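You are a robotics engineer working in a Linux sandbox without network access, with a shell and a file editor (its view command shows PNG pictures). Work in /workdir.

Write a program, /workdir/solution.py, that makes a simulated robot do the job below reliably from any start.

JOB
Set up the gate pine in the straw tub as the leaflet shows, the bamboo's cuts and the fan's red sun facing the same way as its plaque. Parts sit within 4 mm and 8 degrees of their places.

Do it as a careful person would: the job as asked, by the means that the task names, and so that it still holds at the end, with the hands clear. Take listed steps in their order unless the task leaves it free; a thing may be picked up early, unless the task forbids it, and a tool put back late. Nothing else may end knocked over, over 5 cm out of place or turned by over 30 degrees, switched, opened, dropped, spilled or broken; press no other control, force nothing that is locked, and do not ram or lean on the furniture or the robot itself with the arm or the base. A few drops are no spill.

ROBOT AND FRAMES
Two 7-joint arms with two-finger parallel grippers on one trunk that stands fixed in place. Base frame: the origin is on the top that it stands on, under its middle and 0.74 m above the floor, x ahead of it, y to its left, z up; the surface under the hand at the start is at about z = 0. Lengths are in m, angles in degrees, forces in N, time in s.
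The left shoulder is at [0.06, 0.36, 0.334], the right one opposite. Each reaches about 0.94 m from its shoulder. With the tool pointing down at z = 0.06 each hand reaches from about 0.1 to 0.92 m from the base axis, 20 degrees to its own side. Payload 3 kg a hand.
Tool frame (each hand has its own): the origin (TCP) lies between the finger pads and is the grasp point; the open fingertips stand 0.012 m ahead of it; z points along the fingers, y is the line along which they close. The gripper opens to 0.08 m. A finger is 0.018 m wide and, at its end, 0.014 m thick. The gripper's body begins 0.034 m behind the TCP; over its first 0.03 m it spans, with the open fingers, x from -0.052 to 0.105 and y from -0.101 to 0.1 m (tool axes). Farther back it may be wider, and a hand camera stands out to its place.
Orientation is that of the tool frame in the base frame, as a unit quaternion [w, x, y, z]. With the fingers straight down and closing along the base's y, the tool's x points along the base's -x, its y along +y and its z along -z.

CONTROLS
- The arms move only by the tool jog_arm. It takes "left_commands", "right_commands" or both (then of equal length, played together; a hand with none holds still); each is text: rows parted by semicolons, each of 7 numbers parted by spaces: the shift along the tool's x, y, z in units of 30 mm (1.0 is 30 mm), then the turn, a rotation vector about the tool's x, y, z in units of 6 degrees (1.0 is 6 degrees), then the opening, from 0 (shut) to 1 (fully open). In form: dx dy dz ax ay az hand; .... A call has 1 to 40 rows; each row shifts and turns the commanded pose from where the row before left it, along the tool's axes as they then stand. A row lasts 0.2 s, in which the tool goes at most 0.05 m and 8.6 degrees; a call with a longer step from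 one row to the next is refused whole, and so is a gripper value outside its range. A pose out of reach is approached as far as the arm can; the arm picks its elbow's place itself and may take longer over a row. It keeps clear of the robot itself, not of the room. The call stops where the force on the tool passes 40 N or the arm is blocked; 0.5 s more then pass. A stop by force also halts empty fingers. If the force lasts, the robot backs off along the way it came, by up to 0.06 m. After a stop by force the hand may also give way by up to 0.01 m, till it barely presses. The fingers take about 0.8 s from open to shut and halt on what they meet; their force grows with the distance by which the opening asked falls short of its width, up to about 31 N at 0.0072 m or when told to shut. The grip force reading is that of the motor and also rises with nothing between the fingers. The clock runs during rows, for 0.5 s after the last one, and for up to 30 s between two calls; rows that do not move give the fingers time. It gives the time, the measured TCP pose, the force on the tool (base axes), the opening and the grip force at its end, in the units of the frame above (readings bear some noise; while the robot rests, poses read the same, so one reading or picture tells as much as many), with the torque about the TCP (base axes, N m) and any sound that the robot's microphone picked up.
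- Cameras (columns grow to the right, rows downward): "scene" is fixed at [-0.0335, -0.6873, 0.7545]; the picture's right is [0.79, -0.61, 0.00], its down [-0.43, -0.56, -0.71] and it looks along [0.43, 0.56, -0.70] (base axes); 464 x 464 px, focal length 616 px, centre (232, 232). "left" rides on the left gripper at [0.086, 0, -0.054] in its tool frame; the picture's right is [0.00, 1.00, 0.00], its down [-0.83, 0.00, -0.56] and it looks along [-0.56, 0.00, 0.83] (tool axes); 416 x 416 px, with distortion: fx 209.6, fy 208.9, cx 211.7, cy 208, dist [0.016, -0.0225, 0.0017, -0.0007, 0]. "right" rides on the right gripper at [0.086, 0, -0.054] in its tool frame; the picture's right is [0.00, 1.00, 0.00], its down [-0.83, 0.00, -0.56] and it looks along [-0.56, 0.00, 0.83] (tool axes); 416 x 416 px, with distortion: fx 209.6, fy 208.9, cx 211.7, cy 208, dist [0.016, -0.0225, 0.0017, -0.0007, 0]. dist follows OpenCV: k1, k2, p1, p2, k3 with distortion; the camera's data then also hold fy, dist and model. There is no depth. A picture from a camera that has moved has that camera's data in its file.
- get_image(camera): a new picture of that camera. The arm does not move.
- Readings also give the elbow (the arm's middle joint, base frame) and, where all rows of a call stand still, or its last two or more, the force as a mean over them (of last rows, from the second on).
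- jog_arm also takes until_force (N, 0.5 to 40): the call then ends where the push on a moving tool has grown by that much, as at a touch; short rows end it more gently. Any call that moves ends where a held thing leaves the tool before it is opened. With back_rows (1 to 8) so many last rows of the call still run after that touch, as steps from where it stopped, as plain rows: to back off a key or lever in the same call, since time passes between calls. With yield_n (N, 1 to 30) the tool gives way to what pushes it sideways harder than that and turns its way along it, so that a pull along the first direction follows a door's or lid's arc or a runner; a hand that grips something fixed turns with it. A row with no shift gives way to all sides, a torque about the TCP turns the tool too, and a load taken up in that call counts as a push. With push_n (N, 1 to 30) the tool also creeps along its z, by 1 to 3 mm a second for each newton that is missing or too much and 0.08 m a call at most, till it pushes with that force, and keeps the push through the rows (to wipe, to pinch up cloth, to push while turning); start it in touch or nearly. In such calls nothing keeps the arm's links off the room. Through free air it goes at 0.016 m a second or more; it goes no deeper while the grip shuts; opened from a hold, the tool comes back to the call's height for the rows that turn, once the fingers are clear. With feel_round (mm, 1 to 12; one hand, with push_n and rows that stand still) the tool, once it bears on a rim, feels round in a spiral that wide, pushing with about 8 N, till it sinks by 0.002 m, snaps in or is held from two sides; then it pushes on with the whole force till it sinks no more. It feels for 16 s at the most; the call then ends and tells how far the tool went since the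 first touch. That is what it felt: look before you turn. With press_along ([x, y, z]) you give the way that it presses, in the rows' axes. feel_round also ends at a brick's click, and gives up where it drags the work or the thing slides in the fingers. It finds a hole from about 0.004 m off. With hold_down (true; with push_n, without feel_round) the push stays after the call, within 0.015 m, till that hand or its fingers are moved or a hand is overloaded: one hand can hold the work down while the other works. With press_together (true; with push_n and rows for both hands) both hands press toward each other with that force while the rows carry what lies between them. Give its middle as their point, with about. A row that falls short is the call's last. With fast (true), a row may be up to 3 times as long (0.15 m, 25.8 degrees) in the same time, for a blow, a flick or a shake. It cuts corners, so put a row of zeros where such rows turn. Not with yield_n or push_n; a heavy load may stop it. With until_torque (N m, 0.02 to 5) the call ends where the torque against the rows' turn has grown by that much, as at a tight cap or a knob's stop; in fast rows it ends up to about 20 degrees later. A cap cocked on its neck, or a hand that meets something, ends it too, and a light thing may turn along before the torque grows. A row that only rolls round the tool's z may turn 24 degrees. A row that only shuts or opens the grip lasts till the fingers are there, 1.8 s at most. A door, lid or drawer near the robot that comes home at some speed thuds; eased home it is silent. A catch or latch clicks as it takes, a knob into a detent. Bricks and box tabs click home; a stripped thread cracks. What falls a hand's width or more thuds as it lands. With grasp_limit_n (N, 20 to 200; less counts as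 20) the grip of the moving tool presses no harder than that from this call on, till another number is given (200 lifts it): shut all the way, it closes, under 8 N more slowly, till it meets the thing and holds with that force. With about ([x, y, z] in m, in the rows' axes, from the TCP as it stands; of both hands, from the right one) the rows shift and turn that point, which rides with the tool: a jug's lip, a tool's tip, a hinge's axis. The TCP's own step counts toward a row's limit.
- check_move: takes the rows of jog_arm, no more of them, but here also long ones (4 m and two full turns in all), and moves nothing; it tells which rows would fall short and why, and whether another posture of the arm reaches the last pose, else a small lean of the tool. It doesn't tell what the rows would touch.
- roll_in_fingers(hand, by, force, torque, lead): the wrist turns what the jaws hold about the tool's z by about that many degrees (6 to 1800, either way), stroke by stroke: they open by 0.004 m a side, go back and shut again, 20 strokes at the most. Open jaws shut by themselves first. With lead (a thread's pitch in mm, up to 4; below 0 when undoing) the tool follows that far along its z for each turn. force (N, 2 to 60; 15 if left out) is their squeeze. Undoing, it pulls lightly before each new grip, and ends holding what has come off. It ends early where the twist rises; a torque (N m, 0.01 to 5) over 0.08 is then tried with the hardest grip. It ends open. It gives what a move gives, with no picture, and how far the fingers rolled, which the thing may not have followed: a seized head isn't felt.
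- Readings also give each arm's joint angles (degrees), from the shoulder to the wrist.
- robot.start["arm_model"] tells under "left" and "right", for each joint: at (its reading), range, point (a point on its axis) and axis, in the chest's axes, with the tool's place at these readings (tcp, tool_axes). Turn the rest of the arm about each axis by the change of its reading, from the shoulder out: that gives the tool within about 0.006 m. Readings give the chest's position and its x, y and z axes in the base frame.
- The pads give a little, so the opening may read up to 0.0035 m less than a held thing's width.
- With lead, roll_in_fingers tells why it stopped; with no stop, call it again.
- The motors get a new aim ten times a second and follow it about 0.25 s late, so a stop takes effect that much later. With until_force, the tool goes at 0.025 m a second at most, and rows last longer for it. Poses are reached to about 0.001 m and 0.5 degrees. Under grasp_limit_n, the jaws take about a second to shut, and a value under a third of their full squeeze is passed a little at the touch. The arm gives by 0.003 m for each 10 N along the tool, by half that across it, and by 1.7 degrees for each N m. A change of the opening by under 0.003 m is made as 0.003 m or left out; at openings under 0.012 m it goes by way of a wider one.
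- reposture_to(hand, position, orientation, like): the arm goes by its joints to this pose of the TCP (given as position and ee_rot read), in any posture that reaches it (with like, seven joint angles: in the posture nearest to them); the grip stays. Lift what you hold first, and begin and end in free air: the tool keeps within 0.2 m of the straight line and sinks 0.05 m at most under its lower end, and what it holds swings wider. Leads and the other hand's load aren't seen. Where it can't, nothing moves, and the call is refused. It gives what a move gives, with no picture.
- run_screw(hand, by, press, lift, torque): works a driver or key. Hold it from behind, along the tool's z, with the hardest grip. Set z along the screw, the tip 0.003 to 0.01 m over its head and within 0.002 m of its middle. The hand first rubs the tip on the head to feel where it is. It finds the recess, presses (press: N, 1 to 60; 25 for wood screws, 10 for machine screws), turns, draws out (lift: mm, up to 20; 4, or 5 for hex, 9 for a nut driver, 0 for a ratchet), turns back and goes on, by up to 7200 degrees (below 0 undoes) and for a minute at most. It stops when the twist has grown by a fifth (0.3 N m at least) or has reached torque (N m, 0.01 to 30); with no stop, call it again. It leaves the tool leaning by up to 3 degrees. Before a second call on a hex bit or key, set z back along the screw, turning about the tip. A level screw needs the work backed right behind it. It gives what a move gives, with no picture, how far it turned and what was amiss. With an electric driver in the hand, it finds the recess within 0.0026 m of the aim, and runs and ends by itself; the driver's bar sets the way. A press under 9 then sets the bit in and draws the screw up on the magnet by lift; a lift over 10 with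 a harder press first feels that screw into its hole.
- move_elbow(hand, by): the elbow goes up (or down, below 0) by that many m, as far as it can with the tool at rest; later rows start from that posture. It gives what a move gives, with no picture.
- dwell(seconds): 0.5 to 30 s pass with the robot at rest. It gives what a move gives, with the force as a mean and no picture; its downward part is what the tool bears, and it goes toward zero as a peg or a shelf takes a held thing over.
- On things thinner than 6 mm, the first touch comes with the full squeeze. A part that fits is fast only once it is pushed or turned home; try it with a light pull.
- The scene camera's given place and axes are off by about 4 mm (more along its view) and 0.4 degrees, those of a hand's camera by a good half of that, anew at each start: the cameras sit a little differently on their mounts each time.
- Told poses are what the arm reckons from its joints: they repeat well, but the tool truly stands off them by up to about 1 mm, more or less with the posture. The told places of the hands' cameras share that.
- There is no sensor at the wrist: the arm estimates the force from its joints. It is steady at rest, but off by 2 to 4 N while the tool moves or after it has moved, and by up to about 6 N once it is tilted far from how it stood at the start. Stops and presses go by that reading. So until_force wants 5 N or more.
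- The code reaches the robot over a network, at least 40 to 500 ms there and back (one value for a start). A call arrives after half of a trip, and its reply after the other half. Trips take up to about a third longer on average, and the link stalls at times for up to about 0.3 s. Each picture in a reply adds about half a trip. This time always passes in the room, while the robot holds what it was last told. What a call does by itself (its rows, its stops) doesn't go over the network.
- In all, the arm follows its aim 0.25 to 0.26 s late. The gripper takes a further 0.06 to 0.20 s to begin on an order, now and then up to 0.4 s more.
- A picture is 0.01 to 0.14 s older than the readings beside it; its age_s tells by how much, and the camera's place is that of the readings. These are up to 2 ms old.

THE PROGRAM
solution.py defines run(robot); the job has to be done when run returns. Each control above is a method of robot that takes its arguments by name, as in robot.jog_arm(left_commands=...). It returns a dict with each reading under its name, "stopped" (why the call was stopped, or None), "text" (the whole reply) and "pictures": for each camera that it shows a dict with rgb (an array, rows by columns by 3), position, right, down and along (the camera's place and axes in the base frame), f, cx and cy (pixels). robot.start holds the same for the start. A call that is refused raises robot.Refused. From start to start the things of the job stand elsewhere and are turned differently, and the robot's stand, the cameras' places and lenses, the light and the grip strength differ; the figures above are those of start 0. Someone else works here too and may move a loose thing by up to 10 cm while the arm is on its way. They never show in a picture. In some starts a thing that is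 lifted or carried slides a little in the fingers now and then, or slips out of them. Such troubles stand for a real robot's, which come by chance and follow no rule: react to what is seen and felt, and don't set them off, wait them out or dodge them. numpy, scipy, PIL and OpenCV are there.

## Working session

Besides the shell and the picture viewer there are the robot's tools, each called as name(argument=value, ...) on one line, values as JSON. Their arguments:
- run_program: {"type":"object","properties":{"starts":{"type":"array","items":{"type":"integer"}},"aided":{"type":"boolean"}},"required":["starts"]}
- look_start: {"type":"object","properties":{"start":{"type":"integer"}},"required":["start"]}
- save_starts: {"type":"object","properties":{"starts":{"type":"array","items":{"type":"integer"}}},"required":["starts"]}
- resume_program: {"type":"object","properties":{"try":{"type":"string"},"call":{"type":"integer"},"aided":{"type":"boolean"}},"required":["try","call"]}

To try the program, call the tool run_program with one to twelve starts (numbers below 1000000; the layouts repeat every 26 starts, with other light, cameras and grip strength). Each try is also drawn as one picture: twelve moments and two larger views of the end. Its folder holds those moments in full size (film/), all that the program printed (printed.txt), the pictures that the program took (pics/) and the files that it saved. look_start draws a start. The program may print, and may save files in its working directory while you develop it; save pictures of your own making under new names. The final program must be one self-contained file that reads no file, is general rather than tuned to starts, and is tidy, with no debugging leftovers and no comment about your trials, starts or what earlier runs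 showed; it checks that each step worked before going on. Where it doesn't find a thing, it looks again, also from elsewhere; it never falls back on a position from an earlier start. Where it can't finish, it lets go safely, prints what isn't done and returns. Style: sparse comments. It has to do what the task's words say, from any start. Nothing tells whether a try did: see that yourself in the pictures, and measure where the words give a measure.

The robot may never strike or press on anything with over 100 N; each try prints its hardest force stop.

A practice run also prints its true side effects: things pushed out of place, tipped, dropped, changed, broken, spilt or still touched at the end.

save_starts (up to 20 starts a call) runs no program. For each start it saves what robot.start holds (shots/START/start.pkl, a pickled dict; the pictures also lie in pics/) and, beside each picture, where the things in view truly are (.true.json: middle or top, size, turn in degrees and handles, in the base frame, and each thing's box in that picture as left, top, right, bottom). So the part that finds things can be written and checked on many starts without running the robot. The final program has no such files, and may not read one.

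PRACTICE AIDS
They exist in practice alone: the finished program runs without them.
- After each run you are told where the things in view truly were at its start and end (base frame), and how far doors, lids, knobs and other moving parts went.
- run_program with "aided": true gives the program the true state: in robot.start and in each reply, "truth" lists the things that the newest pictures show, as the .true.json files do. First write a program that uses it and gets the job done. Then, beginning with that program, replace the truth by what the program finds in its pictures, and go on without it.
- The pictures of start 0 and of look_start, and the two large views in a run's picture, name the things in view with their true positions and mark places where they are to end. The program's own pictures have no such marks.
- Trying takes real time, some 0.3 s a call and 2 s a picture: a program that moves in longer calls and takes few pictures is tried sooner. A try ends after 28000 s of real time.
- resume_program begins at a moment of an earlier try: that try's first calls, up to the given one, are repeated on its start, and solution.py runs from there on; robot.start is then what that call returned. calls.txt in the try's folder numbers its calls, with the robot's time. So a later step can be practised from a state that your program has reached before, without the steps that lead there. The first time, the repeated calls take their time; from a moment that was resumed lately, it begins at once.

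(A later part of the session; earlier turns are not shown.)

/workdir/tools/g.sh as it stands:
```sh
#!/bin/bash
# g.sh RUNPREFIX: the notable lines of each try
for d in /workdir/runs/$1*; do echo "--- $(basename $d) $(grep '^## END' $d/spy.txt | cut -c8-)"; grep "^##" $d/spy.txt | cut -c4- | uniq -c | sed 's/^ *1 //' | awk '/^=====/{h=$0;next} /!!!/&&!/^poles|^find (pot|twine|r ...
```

run_program(starts=[122,160,177,179,198,276,277,278,407,411,142,242], aided=true)

```text
start 122: the program ran to its end; ended at 1617 s after 659 calls; force stops 0; side effects: none; picture: runs/037_start122/film.png
truly, at the start (base frame, m): straw tub middle [0.181, -0.036, 0.038], turned 84.0 degrees; tall bamboo pole middle [0.371, 0.223, 0.125], turned -54.0 degrees; medium bamboo pole middle [0.372, 0.168, 0.108], turned -129.0 degrees; short bamboo pole middle [0.369, 0.278, 0.09], turned -69.0 degrees; straw rope ring middle [0.132, 0.162, 0.007], turned -95.0 degrees; pine sprig middle [0.537, -0.215, 0.019], turned 175.0 degrees; pine sprig middle [0.423, -0.452, 0.019], turned 85.0 degrees; berry sprig middle [0.386, -0.038, 0.018], turned 31.0 degrees; ornamental cabbage middle [0.461, -0.352, 0.014], turned -78.0 degrees; gold fan middle [0.347, -0.33, 0.069], turned -117.0 degrees; leaflet middle [0.588, 0.113, 0.133], turned -88.0 degrees; sprig stand middle [0.309, -0.259, 0.021], turned -92.0 degrees; pole stand middle [0.371, 0.223, 0.02], turned -89.0 degrees; twine ball middle [0.66, -0.51, 0.035], turned -90.0 degrees
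truly, at the end (base frame, m): straw tub middle [0.181, -0.036, 0.038], turned 84.0 degrees; tall bamboo pole middle [0.156, -0.034, 0.147], turned 86.0 degrees; medium bamboo pole middle [0.188, -0.055, 0.13], turned 88.0 degrees; short bamboo pole middle [0.191, -0.021, 0.112], turned 84.0 degrees; straw rope ring middle [0.18, -0.037, 0.082], turned 111.0 degrees; pine sprig middle [0.161, 0.032, 0.108], turned -12.0 degrees; berry sprig middle [0.212, -0.097, 0.091], turned 162.0 degrees; ornamental cabbage middle [0.248, -0.043, 0.078], turned -127.0 degrees; gold fan middle [0.224, 0.016, 0.093], turned 84.0 degrees
The gate pine is set up.

start 160: the program ran to its end; ended at 1669 s after 746 calls; force stops 0; side effects: none; picture: runs/037_start160/film.png
truly, at the start (base frame, m): straw tub middle [0.356, 0.016, 0.038], turned -102.0 degrees; tall bamboo pole middle [0.394, 0.246, 0.125], turned -67.0 degrees; medium bamboo pole middle [0.383, 0.192, 0.108], turned -142.0 degrees; short bamboo pole middle [0.405, 0.3, 0.09], turned -82.0 degrees; straw rope ring middle [0.13, 0.106, 0.007], turned -10.0 degrees; pine sprig middle [0.153, -0.051, 0.019], turned 17.0 degrees; pine sprig middle [0.461, -0.142, 0.019], turned 122.0 degrees; berry sprig middle [0.195, -0.393, 0.04], turned -53.0 degrees; ornamental cabbage middle [0.486, -0.268, 0.014], turned -117.0 degrees; gold fan middle [0.307, -0.338, 0.069], turned -113.0 degrees; leaflet middle [0.666, -0.004, 0.133], turned -86.0 degrees; pole stand middle [0.394, 0.246, 0.02], turned -102.0 degrees; clay flower pot middle [0.66, 0.53, 0.07], turned -90.0 degrees; sprig stand middle [0.265, -0.27, 0.021], turned -88.0 degrees
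truly, at the end (base frame, m): straw tub middle [0.356, 0.016, 0.038], turned -102.0 degrees; tall bamboo pole middle [0.381, 0.01, 0.147], turned -102.0 degrees; medium bamboo pole middle [0.352, 0.035, 0.13], turned -101.0 degrees; short bamboo pole middle [0.344, 0.002, 0.112], turned -101.0 degrees; straw rope ring middle [0.359, 0.015, 0.082], turned -41.0 degrees; pine sprig middle [0.397, 0.075, 0.108], turned -34.0 degrees; pine sprig middle [0.369, -0.054, 0.108], turned -168.0 degrees; berry sprig middle [0.33, 0.079, 0.091], turned 93.0 degrees; ornamental cabbage middle [0.291, 0.03, 0.078], turned 59.0 degrees; gold fan middle [0.308, -0.032, 0.093], turned -102.0 degrees
the tall pole slipped out of the left hand
The gate pine is set up.

start 177: the program ran to its end; ended at 1729 s after 746 calls; force stops 0; side effects: none; picture: runs/037_start177/film.png
truly, at the start (base frame, m): straw tub middle [0.347, -0.01, 0.038], turned -90.0 degrees; tall bamboo pole middle [0.335, 0.28, 0.125], turned -40.0 degrees; medium bamboo pole middle [0.349, 0.227, 0.108], turned -115.0 degrees; short bamboo pole middle [0.321, 0.333, 0.09], turned -55.0 degrees; straw rope ring middle [0.18, 0.207, 0.007], turned 13.0 degrees; pine sprig middle [0.448, 0.1, 0.019], turned 0.0 degrees; pine sprig middle [0.439, -0.201, 0.019], turned 173.0 degrees; berry sprig middle [0.158, -0.011, 0.018], turned -165.0 degrees; ornamental cabbage middle [0.489, -0.384, 0.015], turned 126.0 degrees; gold fan middle [0.354, -0.346, 0.069], turned -111.0 degrees; leaflet middle [0.668, 0.086, 0.133], turned -88.0 degrees; twine ball middle [0.66, -0.51, 0.035], turned -90.0 degrees; pole stand middle [0.335, 0.28, 0.02], turned -75.0 degrees; sprig stand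 middle [0.31, -0.279, 0.021], turned -86.0 degrees; clay flower pot middle [0.66, 0.53, 0.07], turned -90.0 degrees
truly, at the end (base frame, m): straw tub middle [0.347, -0.01, 0.038], turned -90.0 degrees; tall bamboo pole middle [0.372, -0.011, 0.147], turned -90.0 degrees; medium bamboo pole middle [0.34, 0.007, 0.13], turned -89.0 degrees; short bamboo pole middle [0.34, -0.027, 0.112], turned -91.0 degrees; straw rope ring middle [0.35, -0.01, 0.082], turned 18.0 degrees; pine sprig middle [0.374, 0.055, 0.108], turned -13.0 degrees; pine sprig middle [0.372, -0.075, 0.108], turned -161.0 degrees; berry sprig middle [0.311, 0.047, 0.091], turned -71.0 degrees; ornamental cabbage middle [0.28, -0.01, 0.078], turned -128.0 degrees; gold fan middle [0.31, -0.068, 0.093], turned -90.0 degrees
The gate pine is set up.

start 179: the program ran to its end; ended at 1640 s after 714 calls; force stops 0; side effects: none; picture: runs/037_start179/film.png
truly, at the start (base frame, m): straw tub middle [0.391, 0.124, 0.038], turned 88.0 degrees; tall bamboo pole middle [0.339, 0.38, 0.125], turned -46.0 degrees; medium bamboo pole middle [0.347, 0.326, 0.108], turned -121.0 degrees; short bamboo pole middle [0.33, 0.435, 0.09], turned -61.0 degrees; straw rope ring middle [0.193, 0.137, 0.007], turned -131.0 degrees; pine sprig middle [0.398, -0.097, 0.061], turned 100.0 degrees; pine sprig middle [0.127, -0.116, 0.019], turned 170.0 degrees; berry sprig middle [0.476, -0.136, 0.018], turned -85.0 degrees; ornamental cabbage middle [0.492, -0.029, 0.014], turned 112.0 degrees; gold fan middle [0.36, -0.22, 0.069], turned -115.0 degrees; leaflet middle [0.677, 0.055, 0.133], turned -89.0 degrees; sprig stand middle [0.32, -0.15, 0.021], turned -90.0 degrees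; pole stand middle [0.339, 0.38, 0.02], turned -81.0 degrees; clay flower pot middle [0.66, 0.63, 0.07], turned -90.0 degrees
truly, at the end (base frame, m): straw tub middle [0.391, 0.124, 0.038], turned 88.0 degrees; tall bamboo pole middle [0.366, 0.125, 0.147], turned 88.0 degrees; medium bamboo pole middle [0.398, 0.107, 0.13], turned 88.0 degrees; short bamboo pole middle [0.4, 0.141, 0.112], turned 87.0 degrees; straw rope ring middle [0.388, 0.125, 0.082], turned 29.0 degrees; pine sprig middle [0.362, 0.059, 0.108], turned -70.0 degrees; pine sprig middle [0.367, 0.191, 0.108], turned -22.0 degrees; berry sprig middle [0.425, 0.066, 0.091], turned -137.0 degrees; ornamental cabbage middle [0.458, 0.121, 0.078], turned -90.0 degrees; gold fan middle [0.43, 0.18, 0.093], turned 87.0 degrees
The gate pine is set up.

start 198: the program ran to its end; ended at 2215 s after 919 calls; force stops 1, the hardest at 40 N; side effects: none; picture: runs/037_start198/film.png
truly, at the start (base frame, m): straw tub middle [0.347, -0.11, 0.038], turned -90.0 degrees; tall bamboo pole middle [0.433, 0.12, 0.125], turned -33.0 degrees; medium bamboo pole middle [0.454, 0.069, 0.108], turned -108.0 degrees; short bamboo pole middle [0.412, 0.171, 0.09], turned -48.0 degrees; straw rope ring middle [0.168, 0.153, 0.007], turned -102.0 degrees; pine sprig middle [0.176, -0.015, 0.019], turned 111.0 degrees; pine sprig middle [0.476, -0.087, 0.019], turned 1.0 degrees; berry sprig middle [0.208, -0.406, 0.018], turned -29.0 degrees; ornamental cabbage middle [0.196, -0.261, 0.014], turned -119.0 degrees; gold fan middle [0.463, -0.38, 0.069], turned -90.0 degrees; leaflet middle [0.662, -0.021, 0.133], turned -84.0 degrees; pole stand middle [0.433, 0.12, 0.02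], turned -68.0 degrees; sprig stand middle [0.398, -0.333, 0.021], turned -65.0 degrees; clay flower pot middle [0.66, 0.43, 0.07], turned -90.0 degrees
truly, at the end (base frame, m): straw tub middle [0.335, -0.133, 0.038], turned -89.0 degrees; tall bamboo pole middle [0.36, -0.132, 0.147], turned -89.0 degrees; medium bamboo pole middle [0.328, -0.117, 0.13], turned -89.0 degrees; short bamboo pole middle [0.328, -0.15, 0.112], turned -88.0 degrees; straw rope ring middle [0.338, -0.132, 0.082], turned 29.0 degrees; pine sprig middle [0.361, -0.067, 0.108], turned -2.0 degrees; pine sprig middle [0.362, -0.197, 0.108], turned 109.0 degrees; berry sprig middle [0.297, -0.076, 0.091], turned -55.0 degrees; ornamental cabbage middle [0.269, -0.135, 0.078], turned -106.0 degrees; gold fan middle [0.299, -0.191, 0.093], turned -89.0 degrees
The gate pine is set up.

start 276: the program ran to its end; ended at 2183 s after 868 calls; force stops 0; side effects: none; picture: runs/037_start276/film.png
truly, at the start (base frame, m): straw tub middle [0.347, -0.11, 0.038], turned -90.0 degrees; tall bamboo pole middle [0.433, 0.12, 0.125], turned -33.0 degrees; medium bamboo pole middle [0.454, 0.069, 0.108], turned -108.0 degrees; short bamboo pole middle [0.412, 0.171, 0.09], turned -48.0 degrees; straw rope ring middle [0.168, 0.153, 0.007], turned -102.0 degrees; pine sprig middle [0.176, -0.015, 0.019], turned 111.0 degrees; pine sprig middle [0.476, -0.087, 0.019], turned 1.0 degrees; berry sprig middle [0.208, -0.406, 0.018], turned -29.0 degrees; ornamental cabbage middle [0.196, -0.261, 0.014], turned -119.0 degrees; gold fan middle [0.463, -0.38, 0.069], turned -90.0 degrees; leaflet middle [0.662, -0.021, 0.133], turned -84.0 degrees; sprig stand middle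 [0.397, -0.333, 0.021], turned -65.0 degrees; clay flower pot middle [0.66, 0.43, 0.07], turned -90.0 degrees; pole stand middle [0.433, 0.12, 0.02], turned -68.0 degrees
truly, at the end (base frame, m): straw tub middle [0.347, -0.11, 0.038], turned -90.0 degrees; tall bamboo pole middle [0.372, -0.109, 0.147], turned -90.0 degrees; medium bamboo pole middle [0.339, -0.092, 0.13], turned -90.0 degrees; short bamboo pole middle [0.339, -0.128, 0.112], turned -90.0 degrees; straw rope ring middle [0.35, -0.11, 0.082], turned 92.0 degrees; pine sprig middle [0.373, -0.045, 0.108], turned -12.0 degrees; pine sprig middle [0.372, -0.175, 0.108], turned 114.0 degrees; berry sprig middle [0.31, -0.053, 0.091], turned -34.0 degrees; ornamental cabbage middle [0.279, -0.11, 0.078], turned 75.0 degrees; gold fan middle [0.309, -0.168, 0.093], turned -90.0 degrees
the right arm has no way down with the short pole
The gate pine is set up.

start 277: the program ran to its end; ended at 1906 s after 804 calls; force stops 0; side effects: none; picture: runs/037_start277/film.png
truly, at the start (base frame, m): straw tub middle [0.381, -0.023, 0.038], turned 5.0 degrees; tall bamboo pole middle [0.316, 0.198, 0.125], turned -44.0 degrees; medium bamboo pole middle [0.327, 0.144, 0.108], turned -119.0 degrees; straw rope ring middle [0.162, 0.162, 0.007], turned 116.0 degrees; pine sprig middle [0.147, -0.018, 0.019], turned 114.0 degrees; pine sprig middle [0.15, -0.098, 0.019], turned -30.0 degrees; berry sprig middle [0.246, -0.113, 0.018], turned -61.0 degrees; ornamental cabbage middle [0.421, -0.26, 0.015], turned 72.0 degrees; gold fan middle [0.321, -0.325, 0.069], turned -113.0 degrees; leaflet middle [0.604, -0.011, 0.133], turned -91.0 degrees; twine ball middle [0.61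, -0.51, 0.035], turned -90.0 degrees; clay flower pot middle [0.61, 0.53, 0.07], turned -90.0 degrees; pole stand middle [0.316, 0.198, 0.02], turned -79.0 degrees
truly, at the end (base frame, m): straw tub middle [0.381, -0.023, 0.038], turned 5.0 degrees; tall bamboo pole middle [0.379, 0.002, 0.147], turned 6.0 degrees; medium bamboo pole middle [0.365, -0.032, 0.13], turned 6.0 degrees; short bamboo pole middle [0.398, -0.029, 0.112], turned 7.0 degrees; straw rope ring middle [0.381, -0.021, 0.082], turned -55.0 degrees; pine sprig middle [0.312, -0.002, 0.108], turned 77.0 degrees; pine sprig middle [0.446, 0.009, 0.108], turned -10.0 degrees; berry sprig middle [0.327, -0.065, 0.091], turned -78.0 degrees; ornamental cabbage middle [0.388, -0.09, 0.078], turned 37.0 degrees; gold fan middle [0.441, -0.054, 0.093], turned 5.0 degrees
the left arm has no way down with the pine
the right arm has no way down with the berry
The gate pine is set up.

start 278: the program ran to its end; ended at 1787 s after 690 calls; force stops 0; side effects: none; picture: runs/037_start278/film.png
truly, at the start (base frame, m): straw tub middle [0.181, -0.036, 0.038], turned 84.0 degrees; tall bamboo pole middle [0.371, 0.223, 0.125], turned -54.0 degrees; medium bamboo pole middle [0.372, 0.168, 0.108], turned -129.0 degrees; short bamboo pole middle [0.369, 0.278, 0.09], turned -69.0 degrees; straw rope ring middle [0.132, 0.162, 0.007], turned -95.0 degrees; pine sprig middle [0.537, -0.215, 0.019], turned 175.0 degrees; pine sprig middle [0.423, -0.452, 0.019], turned 85.0 degrees; berry sprig middle [0.386, -0.038, 0.018], turned 31.0 degrees; ornamental cabbage middle [0.461, -0.352, 0.014], turned -78.0 degrees; gold fan middle [0.347, -0.33, 0.069], turned -117.0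 degrees; leaflet middle [0.588, 0.113, 0.133], turned -88.0 degrees; twine ball middle [0.66, -0.51, 0.035], turned -90.0 degrees; pole stand middle [0.371, 0.223, 0.02], turned -89.0 degrees; sprig stand middle [0.309, -0.259, 0.021], turned -92.0 degrees
truly, at the end (base frame, m): straw tub middle [0.181, -0.036, 0.038], turned 84.0 degrees; tall bamboo pole middle [0.157, -0.034, 0.147], turned 85.0 degrees; medium bamboo pole middle [0.188, -0.055, 0.13], turned 88.0 degrees; short bamboo pole middle [0.191, -0.021, 0.112], turned 84.0 degrees; straw rope ring middle [0.18, -0.037, 0.082], turned 119.0 degrees; pine sprig middle [0.148, -0.101, 0.108], turned 29.0 degrees; pine sprig middle [0.161, 0.032, 0.108], turned -5.0 degrees; berry sprig middle [0.211, -0.096, 0.091], turned 160.0 degrees; ornamental cabbage middle [0.248, -0.044, 0.078], turned -119.0 degrees; gold fan middle [0.224, 0.017, 0.093], turned 84.0 degrees
the pine slipped out of the right hand
The gate pine is set up.

start 407: the program ran to its end; ended at 2106 s after 824 calls; force stops 0; side effects: none; picture: runs/037_start407/film.png
truly, at the start (base frame, m): straw tub middle [0.381, -0.023, 0.038], turned 5.0 degrees; tall bamboo pole middle [0.316, 0.198, 0.125], turned -44.0 degrees; medium bamboo pole middle [0.327, 0.144, 0.108], turned -119.0 degrees; short bamboo pole middle [0.305, 0.252, 0.09], turned -59.0 degrees; straw rope ring middle [0.162, 0.162, 0.007], turned 116.0 degrees; pine sprig middle [0.147, -0.018, 0.019], turned 114.0 degrees; pine sprig middle [0.15, -0.098, 0.019], turned -30.0 degrees; berry sprig middle [0.246, -0.113, 0.018], turned -61.0 degrees; ornamental cabbage middle [0.421, -0.26, 0.015], turned 72.0 degrees; gold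 fan middle [0.321, -0.325, 0.069], turned -113.0 degrees; leaflet middle [0.604, -0.011, 0.133], turned -91.0 degrees; pole stand middle [0.316, 0.198, 0.02], turned -79.0 degrees; sprig stand middle [0.279, -0.256, 0.021], turned -88.0 degrees; twine ball middle [0.61, -0.51, 0.035], turned -90.0 degrees; clay flower pot middle [0.61, 0.53, 0.07], turned -90.0 degrees
truly, at the end (base frame, m): straw tub middle [0.352, -0.023, 0.038], turned -11.0 degrees; tall bamboo pole middle [0.357, 0.001, 0.147], turned -3.0 degrees; medium bamboo pole middle [0.334, -0.028, 0.13], turned -1.0 degrees; short bamboo pole middle [0.368, -0.034, 0.112], turned -4.0 degrees; straw rope ring middle [0.355, -0.02, 0.082], turned 108.0 degrees; pine sprig middle [0.293, 0.016, 0.108], turned 34.0 degrees; pine sprig middle [0.419, -0.011, 0.108], turned 34.0 degrees; berry sprig middle [0.306, -0.519, 0.017], turned -43.0 degrees; ornamental cabbage middle [0.339, -0.088, 0.078], turned -27.0 degrees; gold fan middle [0.401, -0.07, 0.093], turned 22.0 degrees
the left arm did not get through: stopped in row 7 (left hand): the force on the tool changed by as 
the tub has moved
the left arm did not get through: stopped in row 7 (left hand): the force on the tool changed by as 
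the berry did not go in
the berry did not go in
the berry did not go in
the berry did not go in
the berry did not go in
the berry did not go in
the berry did not go in
Not done: berry

start 411: the program ran to its end; ended at 1675 s after 739 calls; force stops 0; side effects: none; picture: runs/037_start411/film.png
truly, at the start (base frame, m): straw tub middle [0.347, -0.01, 0.038], turned -90.0 degrees; tall bamboo pole middle [0.335, 0.28, 0.125], turned -40.0 degrees; medium bamboo pole middle [0.349, 0.227, 0.108], turned -115.0 degrees; short bamboo pole middle [0.321, 0.333, 0.09], turned -55.0 degrees; straw rope ring middle [0.18, 0.208, 0.007], turned 13.0 degrees; pine sprig middle [0.448, 0.1, 0.019], turned 0.0 degrees; pine sprig middle [0.439, -0.201, 0.019], turned 173.0 degrees; ornamental cabbage middle [0.489, -0.384, 0.015], turned 126.0 degrees; gold fan middle [0.354, -0.346, 0.069], turned -111.0 degrees; leaflet middle [0.668, 0.086, 0.133], turned -88.0 degrees; pole stand middle [0.335, 0.28, 0.02], turned -75.0 degrees; twine ball middle [0.66, -0.51, 0.035], turned -90.0 degrees; clay flower pot middle [0.66, 0.53, 0.07], turned -90.0 degrees; sprig stand middle [0.31, -0.279, 0.021], turned -86.0 degrees
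truly, at the end (base frame, m): straw tub middle [0.347, -0.01, 0.038], turned -90.0 degrees; tall bamboo pole middle [0.372, -0.009, 0.147], turned -90.0 degrees; medium bamboo pole middle [0.338, 0.008, 0.13], turned -90.0 degrees; short bamboo pole middle [0.34, -0.026, 0.112], turned -91.0 degrees; straw rope ring middle [0.351, -0.009, 0.082], turned -128.0 degrees; pine sprig middle [0.374, 0.056, 0.108], turned -8.0 degrees; pine sprig middle [0.375, -0.075, 0.108], turned -143.0 degrees; berry sprig middle [0.31, 0.047, 0.091], turned -96.0 degrees; ornamental cabbage middle [0.28, -0.011, 0.078], turned -121.0 degrees; gold fan middle [0.309, -0.067, 0.093], turned -89.0 degrees
the short pole slipped out of the left hand
The gate pine is set up.

start 142: the program ran to its end; ended at 2019 s after 849 calls; force stops 0; side effects: none; picture: runs/037_start142/film.png
truly, at the start (base frame, m): straw tub middle [0.347, -0.01, 0.038], turned -90.0 degrees; tall bamboo pole middle [0.34, 0.252, 0.125], turned -52.0 degrees; medium bamboo pole middle [0.343, 0.197, 0.108], turned -127.0 degrees; short bamboo pole middle [0.338, 0.307, 0.09], turned -67.0 degrees; straw rope ring middle [0.146, 0.151, 0.007], turned 103.0 degrees; pine sprig middle [0.481, -0.011, 0.019], turned 159.0 degrees; pine sprig middle [0.186, -0.258, 0.019], turned -156.0 degrees; berry sprig middle [0.165, -0.061, 0.018], turned -170.0 degrees; ornamental cabbage middle [0.376, -0.423, 0.014], turned -102.0 degrees; gold fan middle [0.427, -0.291, 0.069], turned -112.0 degrees; leaflet middle [0.645, -0.018, 0.133], turned -91.0 degrees; sprig stand middle [0.383, -0.223, 0.021], turned -87.0 degrees; pole stand middle [0.34, 0.252, 0.02], turned -87.0 degrees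; twine ball middle [0.66, -0.51, 0.035], turned -90.0 degrees
truly, at the end (base frame, m): straw tub middle [0.347, -0.01, 0.038], turned -90.0 degrees; tall bamboo pole middle [0.373, -0.011, 0.147], turned -91.0 degrees; medium bamboo pole middle [0.338, 0.007, 0.13], turned -89.0 degrees; short bamboo pole middle [0.339, -0.028, 0.112], turned -92.0 degrees; straw rope ring middle [0.349, -0.011, 0.082], turned -62.0 degrees; pine sprig middle [0.374, 0.056, 0.108], turned 155.0 degrees; pine sprig middle [0.375, -0.075, 0.108], turned -161.0 degrees; berry sprig middle [0.31, 0.047, 0.091], turned -139.0 degrees; ornamental cabbage middle [0.28, -0.01, 0.078], turned 67.0 degrees; gold fan middle [0.309, -0.067, 0.093], turned -89.0 degrees
the medium pole slipped out of the right hand
The gate pine is set up.

start 242: the program ran to its end; ended at 1741 s after 757 calls; force stops 0; side effects: none; picture: runs/037_start242/film.png
truly, at the start (base frame, m): straw tub middle [0.38, 0.006, 0.038], turned 108.0 degrees; tall bamboo pole middle [0.387, 0.262, 0.125], turned -54.0 degrees; medium bamboo pole middle [0.388, 0.207, 0.108], turned -129.0 degrees; short bamboo pole middle [0.386, 0.317, 0.09], turned -69.0 degrees; straw rope ring middle [0.19, 0.27, 0.007], turned 26.0 degrees; pine sprig middle [0.403, -0.141, 0.019], turned -134.0 degrees; pine sprig middle [0.47, -0.398, 0.019], turned 60.0 degrees; berry sprig middle [0.472, -0.283, 0.018], turned -103.0 degrees; ornamental cabbage middle [0.146, -0.068, 0.014], turned -164.0 degrees; gold fan middle [0.36, -0.32, 0.069], turned -115.0 degrees; leaflet middle [0.663, 0.009, 0.133], turned -93.0 degrees; sprig stand middle [0.32, -0.25, 0.021], turned -90.0 degrees; twine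 ball middle [0.66, -0.51, 0.035], turned -90.0 degrees; pole stand middle [0.387, 0.262, 0.02], turned -89.0 degrees
truly, at the end (base frame, m): straw tub middle [0.38, 0.006, 0.038], turned 108.0 degrees; tall bamboo pole middle [0.356, -0.002, 0.147], turned 109.0 degrees; medium bamboo pole middle [0.393, -0.008, 0.13], turned 110.0 degrees; short bamboo pole middle [0.382, 0.026, 0.112], turned 108.0 degrees; straw rope ring middle [0.378, 0.005, 0.082], turned 9.0 degrees; pine sprig middle [0.334, 0.061, 0.108], turned -24.0 degrees; pine sprig middle [0.373, -0.063, 0.108], turned -135.0 degrees; berry sprig middle [0.434, -0.037, 0.091], turned 116.0 degrees; ornamental cabbage middle [0.444, 0.026, 0.078], turned 67.0 degrees; gold fan middle [0.398, 0.072, 0.093], turned 108.0 degrees
The gate pine is set up.
```

```bash
cd /workdir; f=runs/037_start407/spy.txt; n=$(grep -n "^## ===== cabbage" $f | head -1 | cut -d: -f1); tail -n +$n $f | grep "^##" | cut -c4-200 | head -70
```

```text
===== cabbage cabbage t=1162
fit cabbage [111, 112] ok q [0.84, 0.86] sd [0.68, 0.49, 0.45] 0.0 e[-0.9, -1.0, 0.4] t0.1 y0.0 tub 
plan_pick cabbage cabbage right price 2.7 at [2.0, -0.0, 81.0] lean 78 w44 cpu 7
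plan_place right price 0.8 at [-0.0, -1.0, 81.0] lean 78 w44 
insert
fit cabbage [116, 117, 115] ok q [0.67, 0.82, 0.62] sd [0.52, 0.41, 0.26] 0.0 e[0.5, -0.6, 1.4] t0.1 y0.0 tub e[0.3, -1.3, -0.5] t0.0 y1.0
gauge 2.2
plan_place right price 1.2 at [-0.0, -0.0, 80.0] lean 78 w44 again
slippage 0.0 e[-0.1, -1.4, 0.8] t-0.7 y0.0
fit cabbage [121, 122] ok q [0.71, 0.7] sd [1.17, 1.45, 0.45] 0.0 e[-0.9, -1.6, 0.7] t2.4 y0.0 tub e[-1.0, -1.3, -0.5] t0.0 y0.4
misfit cabbage 0.21 [1.4 2.2 0.8] 0.6
===== berry berry t=1310
fit berry [123, 124] ok q [0.86, 0.83] sd [0.7, 0.47, 0.46] 0.0 e[-0.8, -1.8, 0.6] t-0.0 y0.0 tub 
plan_pick berry berry left price 6.7 at [3.0, 0.0, 43.0] lean 60 w10 cpu 14
plan_place left price 4.1 at [-2.0, -1.0, 43.0] lean 60 w10 
insert
MOVED straw tub [0.381, -0.023, 0.038] 5.0 -> [0.351, -0.021, 0.038] -10.0 0
MOVED tall bamboo pole [0.379, 0.002, 0.147] 6.0 -> [0.356, 0.003, 0.147] -2.0 0
MOVED medium bamboo pole [0.365, -0.032, 0.13] 6.0 -> [0.333, -0.027, 0.13] 1.0 0
MOVED short bamboo pole [0.398, -0.03, 0.112] 6.0 -> [0.367, -0.032, 0.112] -2.0 0
MOVED straw rope ring [0.381, -0.019, 0.082] 126.0 -> [0.354, -0.018, 0.082] 109.0 0
MOVED pine sprig [0.15, -0.098, 0.019] -30.0 -> [0.291, 0.017, 0.108] 35.0 1
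MOVED pine sprig [0.15, -0.098, 0.019] -30.0 -> [0.418, -0.007, 0.108] -22.0 3
MOVED ornamental cabbage [0.388, -0.089, 0.078] 24.0 -> [0.339, -0.086, 0.078] 6.0 3
MOVED gold fan [0.442, -0.054, 0.093] 6.0 -> [0.401, -0.067, 0.093] 23.0 0
fit berry [128, 129, 127] ok q [0.67, 0.68, 0.62] sd [0.57, 0.52, 0.46] 0.0 e[-0.4, -1.1, 0.1] t0.6 y0.0 tub 
gauge 2.3
plan_place left price 3.3 at [-3.0, -0.0, 45.0] lean 60 w10 again
PRINT the left arm did not get through: stopped in row 7 (left hand): the force on the tool changed by as much as was asked; the commanded pose now lies on the row's line, as far along as the tool 
plan_place left price 5.2 at [-2.0, -2.0, 45.0] lean 60 w10 
insert
fit berry [132, 133, 131] ok q [0.73, 0.75, 0.54] sd [0.54, 0.64, 0.48] 0.0 e[-0.8, -0.7, -0.8] t-0.1 y0.0 tub 
gauge 2.1
plan_place left price 5.5 at [-1.0, -2.0, 45.0] lean 62 w10 again
PRINT the tub has moved
overview
find tub q0.45 e[-1.0, -2.1, -0.5] t0.0 y-165.6 !!!
plan_place left price 2.9 at [-2.0, -2.0, 45.0] lean 62 w10 
insert
fit berry [141, 142, 140] NO q [0.25, 0.65, 0.65] sd [1.01, 0.93, 0.43] 0.0 e[-1.5, -1.6, 0.5] t0.5 y0.0 tub 
fit berry [141, 142, 143, 140] ok q [0.25, 0.65, 0.73, 0.65] sd [0.51, 0.61, 0.38] 0.0 e[-1.4, -0.9, 0.7] t-0.2 y0.0 tub 
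gauge 5.6
plan_place left price 3.3 at [-4.0, -5.0, 44.0] lean 64 w10 again
PRINT the left arm did not get through: stopped in row 7 (left hand): the force on the tool changed by as much as was asked; the commanded pose now lies on the row's line, as far along as the tool 
plan_place left price 5.5 at [-3.0, -6.0, 44.0] lean 64 w10 
insert
fit berry [146, 147, 145] ok q [0.65, 0.59, 0.65] sd [0.72, 0.54, 0.46] 0.0 e[-1.6, -1.4, 0.3] t0.2 y0.0 tub 
gauge 1.3
plan_place left price 5.5 at [-3.0, -6.0, 44.0] lean 65 w10 again
FEEL 
PRINT the berry did not go in
plan_place left price 8.6 at [-3.0, -6.0, 44.0] lean 65 w10 
plan_handover ('right price 0.0 at [-2.0, 0.0, 100.0] lean 54 w36', np.float64(4.4)) cpu 7
hand_over
fit berry [151, 152, 150] ok q [0.79, 0.74, 0.71] sd [0.47, 0.45, 0.38] 0.0 e[-0.7, -2.4, 0.9] t-0.3 y0.0 tub 
gauge 1.1
slippage 0.0 e[-0.7, -2.3, 0.9] t-0.3 y0.0
plan_place right price 0.8 at [-2.0, -1.0, 100.0] lean 54 w36 
insert
fit berry [157, 158, 156] NO q [0.81, 0.22, 0.62] sd [0.62, 0.82, 0.53] 0.0 e[0.5, -0.7, 2.2] t1.1 y0.0 tub e[1.3, -1.1, -0.5] t0.0 y-164.4 !!!
fit berry [157, 158, 159, 156] ok q [0.81, 0.2, 0.73, 0.65] sd [0.43, 0.61, 0.41] 0.0 e[1.4, -0.5, 1.3] t0.9 y0.0 tub e[1.3, -1.3, -0.5] t0.0 y-164.8 !!!
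gauge 2.5
plan_place right price 0.8 at [-2.0, -3.0, 100.0] lean 55 w36 again
FEEL ): it sank and bears again, or is held from two sides; the com
PRINT the berry did not go in
plan_place right price 1.2 at [0.0, -3.0, 100.0] lean 55 w36 
insert
fit berry [163, 164, 162] ok q [0.78, 0.63, 0.71] sd [0.55, 0.72, 0.64] 0.0 e[0.4, -0.3, 1.3] t-0.1 y0.0 tub e[-0.6, -0.3, -0.5] t0.0 y-164.5 !!!
gauge 1.9
plan_place right price 1.1 at [0.0, -4.0, 100.0] lean 55 w36 again
```

```bash
cd /workdir; grep -n -B12 -A8 "passed its limit" runs/037_start198/spy.txt | sed "s/'press_along.*\]}//" | cut -c1-260; tools/g.sh 037 120 | grep -v "fit pine\|NEWS\|=====\|set up" | grep -v "fit cabbage"
```

```text
518-411 get_image {'camera': 'right'} shot 89
519-## fit pine [88, 89] ok q [0.72, 0.66] sd [0.64, 0.55, 0.45] 0.0 e[0.9, 0.5, 0.0] t-0.2 y0.0 tub 
520-## plan_pick pine right pine right price 60.8 at [1.0, 1.0, 119.0] lean 81 w62 cpu 26
521-## plan_pick pine right pine right price 60.4 at [1.0, 1.0, 120.0] lean 72 w62 cpu 23
522-## SHOVE ('pine', 'right', np.float64(1.7), array([ 0.482, -0.188,  0.029]), array([0.006, 0.034, 0.   ]))
523-412 jog_arm {'right_commands': '2 rows'} t=1021.0 p=[0.4711, -0.0528, 0.0998] q=[15, 32, 28, 112, -28, 71, -143] w=0.0 F=[-1.8, 0.6, 0.2]  
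524-413 jog_arm {'right_commands': '3 rows'} t=1022.3 p=[0.4758, -0.0432, 0.1382] q=[14, 30, 30, 110, -26, 75, -145] w=0.0 F=[-2.0, -0.2, -1.0]  
525-414 reposture_to {'hand': 'right', 'like': [8, -12, 14, 117, -13, 88, -72]} t=1025.0 p=[0.4914, -0.2333, 0.4263] q=[5, -13, 16, 117, -12, 88, -73] w=0.0 F=[0.0, 0.9, -0.8]  
526-415 reposture_to {'hand': 'right', 'like': [13, 18, -2, 135, 48, 48, -62]} t=1027.3 p=[0.4983, -0.2029, 0.0924] q=[13, 18, -2, 135, 48, 48, -62] w=0.0 F=[-1.8, -0.2, 1.3]  
527-416 jog_arm {'right_commands': '2 rows'} t=1028.5 p=[0.4979, -0.2209, 0.0825] q=[12, 19, -3, 135, 48, 48, -64] w=0.0 F=[-0.9, 0.8, 2.0]  
528-417 get_image {'camera': 'right'} shot 90
529-418 jog_arm {'right_commands': '14 rows', 'until_force': 10} t=1032.4 p=[0.4818, -0.1882, 0.0295] q=[13, 27, 1, 134, 55, 41, -68] w=0.0 F=[-1.7, -0.2, 4.0]  
530:419 jog_arm {'right_commands': '14 rows', 'until_force': 12} t=1035.6 p=[0.4886, -0.1596, 0.031] q=[15, 28, 3, 132, 55, 41, -65] w=0.0 F=[-0.5, 0.7, 0.0]  stopped in row 12 (right hand): the force on the tool passed its limit at 40 N (the readings are from
531-420 jog_arm {'right_commands': '15 rows'} t=1039.3 p=[0.5032, -0.1984, 0.0845] q=[12, 20, -1, 133, 48, 47, -62] w=0.0 F=[-0.9, 1.1, -0.2]  
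532-421 reposture_to {'hand': 'right', 'like': [0, -55, 0, 125, 0, 100, 0]} t=1042.4 p=[0.3031, -0.3602, 0.6029] q=[0, -55, 0, 125, 0, 100, 0] w=0.0 F=[-1.2, -1.3, 0.6]  
533-422 jog_arm {'right_commands': '2 rows'} t=1044.1 p=[0.3033, -0.3602, 0.6027] q=[0, -55, 0, 125, 0, 100, 0] w=0.0798 F=[-1.1, -1.0, 0.0]  
534-423 reposture_to {'hand': 'right', 'like': [13, 25, 14, 124, 17, 38, 11]} t=1047.5 p=[0.5316, -0.0784, 0.0977] q=[13, 25, 15, 124, 16, 38, 12] w=0.0798 F=[-1.7, 1.9, 0.1]  
535-424 jog_arm {'right_commands': '0.2601 -0.0408 0.1961 -0.0440 0.0198 0.0294 1.0000'} t=1048.4 p=[0.5227, -0.0792, 0.0931] q=[12, 25, 16, 125, 18, 37, 11] w=0.0798 F=[-0.7, 1.5, 0.5]  
536-425 get_image {'camera': 'right'} shot 91
537-## NEWS pine e[1.6, 0.7, 1.1] t-0.4 y0.0
538-426 jog_arm {'right_commands': '-0.2531 0.0378 -0.1825 0.0023 -0.0004 -0.0058 1.0000'} t=1050.1 p=[0.5309, -0.0787, 0.0975] q=[12, 25, 15, 124, 17, 38, 12] w=0.0798 F=[-1.6, 2.2, -0.5]  
--- 037_start122 real 3615 cpu 579 pics 154
find fan q0.41 e[0.6, 0.7, 0.8] t2.9 y-178.9 !!!
fit medium pole [31, 32, 30] ok q [0.45, 0.61, 0.66] sd [0.44, 0.5, 0.3] 1.2 e[0.4, 0.4, 1.0] t0.8 y-4.5 !!! tub e[0.8, 
gauge 8.8
NOJOG
--- 037_start142 real 4527 cpu 1011 pics 187
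find cabbage q0.74 e[-0.3, 1.6, 4.1] t-4.2 y0.0 !!!
find fan q0.48 e[-0.7, -1.2, -0.2] t1.1 y179.8 !!!
gauge 14.2
NOJOG
PRINT the medium pole slipped out of the right hand
fit short pole [60, 61] NO q [0.65, 0.28] sd [1.45, 2.25, 0.34] 0.7 e[4.2, -2.6, 1.0] t2.4 y0.8 !!! tub e[1.3, -1.6, -0.
SHOVE ('pine', 'left', np.float64(3.1), array([0.516, 0.081, 0.03 ]), array([-0.018, -0.03 ,  0.   ]))
SNUG pine 31.6
SHOVE ('sprig stand', 'right', np.float64(2.1), array([ 0.466, -0.213,  0.033]), array([-0.033, -0.012,  0.   ]))
MOVED gold fan [0.427, -0.291, 0.069] -112.0 -> [0.397, -0.299, 0.069] -112.0 0
MOVED sprig stand [0.383, -0.223, 0.021] -87.0 -> [0.353, -0.231, 0.021] -88.0 0
fit fan [124, 125] ok q [0.68, 0.72] sd [0.71, 0.61, 0.45] 0.4 e[-1.5, -1.8, -0.9] t2.2 y-5.5 !!! tub 
--- 037_start160 real 3518 cpu 551 pics 176
PRINT the tall pole slipped out of the left hand
gauge 19.7
NOJOG
gauge 23.0
NOJOG
SNUG berry 13.9
gauge 8.7
--- 037_start177 real 3206 cpu 498 pics 168
MOVED ornamental cabbage [0.489, -0.384, 0.015] 126.0 -> [0.501, -0.418, 0.015] -96.0 77
slippage 0.0 e[1.5, 0.1, 5.5] t-0.7 y0.0 !!!
gauge 16.9
fit short pole [151, 152] NO q [0.71, 0.0] sd [1.24, 3.4, 0.53] 0.9 e[3.7, 1.4, 1.4] t4.7 y2.7 !!! tub e[-0.0, 1.1, -0.5
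--- 037_start179 real 3089 cpu 478 pics 158
--- 037_start198 real 4908 cpu 1340 pics 198
SHOVE ('pine', 'right', np.float64(1.7), array([ 0.482, -0.188,  0.029]), array([0.006, 0.034, 0.   ]))
SHOVE ('tub', 'right', np.float64(0.8), array([ 0.41 , -0.012,  0.049]), array([-0.018, -0.03 ,  0.   ]))
MOVED straw tub [0.347, -0.11, 0.038] -90.0 -> [0.335, -0.133, 0.038] -89.0 0
MOVED tall bamboo pole [0.372, -0.109, 0.147] -90.0 -> [0.36, -0.132, 0.147] -89.0 0
MOVED medium bamboo pole [0.339, -0.094, 0.13] -90.0 -> [0.328, -0.117, 0.13] -89.0 0
MOVED short bamboo pole [0.34, -0.127, 0.112] -89.0 -> [0.328, -0.15, 0.112] -88.0 0
MOVED straw rope ring [0.351, -0.111, 0.082] 27.0 -> [0.341, -0.131, 0.082] 29.0 0
slippage 0.0 e[-1.0, -1.2, 5.2] t0.5 y0.0 !!!
fit fan [112, 113] ok q [0.89, 0.61] sd [0.69, 0.58, 0.45] 0.5 e[2.2, 1.0, -1.5] t1.8 y4.9 !!! tub 
SNUG cabbage 12.1
gauge 12.1
gauge 9.6
gauge 8.1
--- 037_start242 real 3694 cpu 602 pics 178
find fan q0.43 e[1.0, 2.2, 0.6] t1.2 y-179.1 !!!
gauge 34.1
fit ring [165, 166] NO q [0.53, 0.6] sd [0.51, 0.55, 0.67] 0.0 e[-0.8, 1.2, 1.6] t4.9 y0.0 !!! tub e[-0.7, 1.0, -0.5] t0
--- 037_start276 real 4699 cpu 1187 pics 190
find fan q0.44 e[0.7, 2.7, -0.6] t0.7 y-179.6 !!!
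PRINT the right arm has no way down with the short pole
SHOVE ('pine', 'right', np.float64(1.2), array([ 0.493, -0.182,  0.03 ]), array([-0.006,  0.034,  0.   ]))
--- 037_start277 real 3765 cpu 625 pics 175
NOJOG
PRINT the left arm has no way down with the pine
MOVED ornamental cabbage [0.421, -0.26, 0.015] 72.0 -> [0.422, -0.225, 0.015] -66.0 77
NOJOG
PRINT the right arm has no way down with the berry
--- 037_start278 real 3576 cpu 558 pics 167
fit medium pole [31, 32, 30] ok q [0.46, 0.67, 0.68] sd [0.42, 0.46, 0.27] 1.1 e[-0.1, 1.0, 1.6] t0.3 y-4.9 !!! tub e[0.
PRINT the pine slipped out of the right hand
fit ring [154, 155] NO q [0.72, 0.65] sd [0.48, 0.52, 0.88] 0.0 e[2.0, 0.8, -1.2] t4.6 y0.0 !!! tub e[1.5, 0.0, -0.5] t0
--- 037_start407 real 3992 cpu 670 pics 190
MOVED ornamental cabbage [0.421, -0.26, 0.015] 72.0 -> [0.422, -0.225, 0.015] -66.0 77
MOVED straw tub [0.381, -0.023, 0.038] 5.0 -> [0.351, -0.021, 0.038] -10.0 0
MOVED tall bamboo pole [0.379, 0.002, 0.147] 6.0 -> [0.356, 0.003, 0.147] -2.0 0
MOVED medium bamboo pole [0.365, -0.032, 0.13] 6.0 -> [0.333, -0.027, 0.13] 1.0 0
MOVED short bamboo pole [0.398, -0.03, 0.112] 6.0 -> [0.367, -0.032, 0.112] -2.0 0
MOVED straw rope ring [0.381, -0.019, 0.082] 126.0 -> [0.354, -0.018, 0.082] 109.0 0
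MOVED pine sprig [0.15, -0.098, 0.019] -30.0 -> [0.291, 0.017, 0.108] 35.0 1
MOVED pine sprig [0.15, -0.098, 0.019] -30.0 -> [0.418, -0.007, 0.108] -22.0 3
MOVED ornamental cabbage [0.388, -0.089, 0.078] 24.0 -> [0.339, -0.086, 0.078] 6.0 3
MOVED gold fan [0.442, -0.054, 0.093] 6.0 -> [0.401, -0.067, 0.093] 23.0 0
PRINT the left arm did not get through: stopped in row 7 (left hand): the force on the tool changed by as much as was as
PRINT the tub has moved
find tub q0.45 e[-1.0, -2.1, -0.5] t0.0 y-165.6 !!!
PRINT the left arm did not get through: stopped in row 7 (left hand): the force on the tool changed by as much as was as
FEEL 
PRINT the berry did not go in
fit berry [157, 158, 156] NO q [0.81, 0.22, 0.62] sd [0.62, 0.82, 0.53] 0.0 e[0.5, -0.7, 2.2] t1.1 y0.0 tub e[1.3, -1.1,
fit berry [157, 158, 159, 156] ok q [0.81, 0.2, 0.73, 0.65] sd [0.43, 0.61, 0.41] 0.0 e[1.4, -0.5, 1.3] t0.9 y0.0 tub e[
FEEL ): it sank and bears again, or is held from two sides; the com
PRINT the berry did not go in
fit berry [163, 164, 162] ok q [0.78, 0.63, 0.71] sd [0.55, 0.72, 0.64] 0.0 e[0.4, -0.3, 1.3] t-0.1 y0.0 tub e[-0.6, -0.
FEEL 
PRINT the berry did not go in
PRINT resurvey
gauge 8.1
FEEL ): it sank and bears again, or is held from two sides; the com
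PRINT the berry did not go in
fit berry [177, 178, 176] ok q [0.69, 0.68, 0.73] sd [0.54, 0.72, 0.65] 0.0 e[-1.2, -0.3, 0.9] t0.2 y0.0 tub e[-0.7, -0.
FEEL 
PRINT the berry did not go in
fit berry [182, 183, 181] ok q [0.6, 0.69, 0.7] sd [0.57, 0.76, 0.56] 0.0 e[0.6, -0.8, 1.2] t-0.2 y0.0 tub e[0.0, -1.3, 
FEEL 
PRINT the berry did not go in
fit berry [187, 188, 186] ok q [0.75, 0.86, 0.71] sd [0.53, 0.49, 0.45] 0.0 e[1.2, -1.4, 1.2] t-0.8 y0.0 tub e[2.5, 0.1,
FEEL ): it sank and bears again, or is held from two sides; the com
PRINT the berry did not go in
put_down
PRINT Not done: berry
--- 037_start411 real 3443 cpu 531 pics 169
find fan q0.39 e[0.9, 0.5, 3.3] t1.0 y-178.6 !!!
fit short pole [36, 37] ok q [0.69, 0.71] sd [0.69, 0.73, 0.45] 0.7 e[-1.9, 4.0, 2.4] t1.4 y2.0 !!! tub 
PRINT the short pole slipped out of the left hand
MOVED ornamental cabbage [0.489, -0.384, 0.015] 126.0 -> [0.501, -0.418, 0.015] -95.0 77
fit fan [107, 108] ok q [0.68, 0.68] sd [0.57, 0.77, 0.49] 0.6 e[0.9, 1.5, -2.1] t1.0 y4.8 !!! tub 
```

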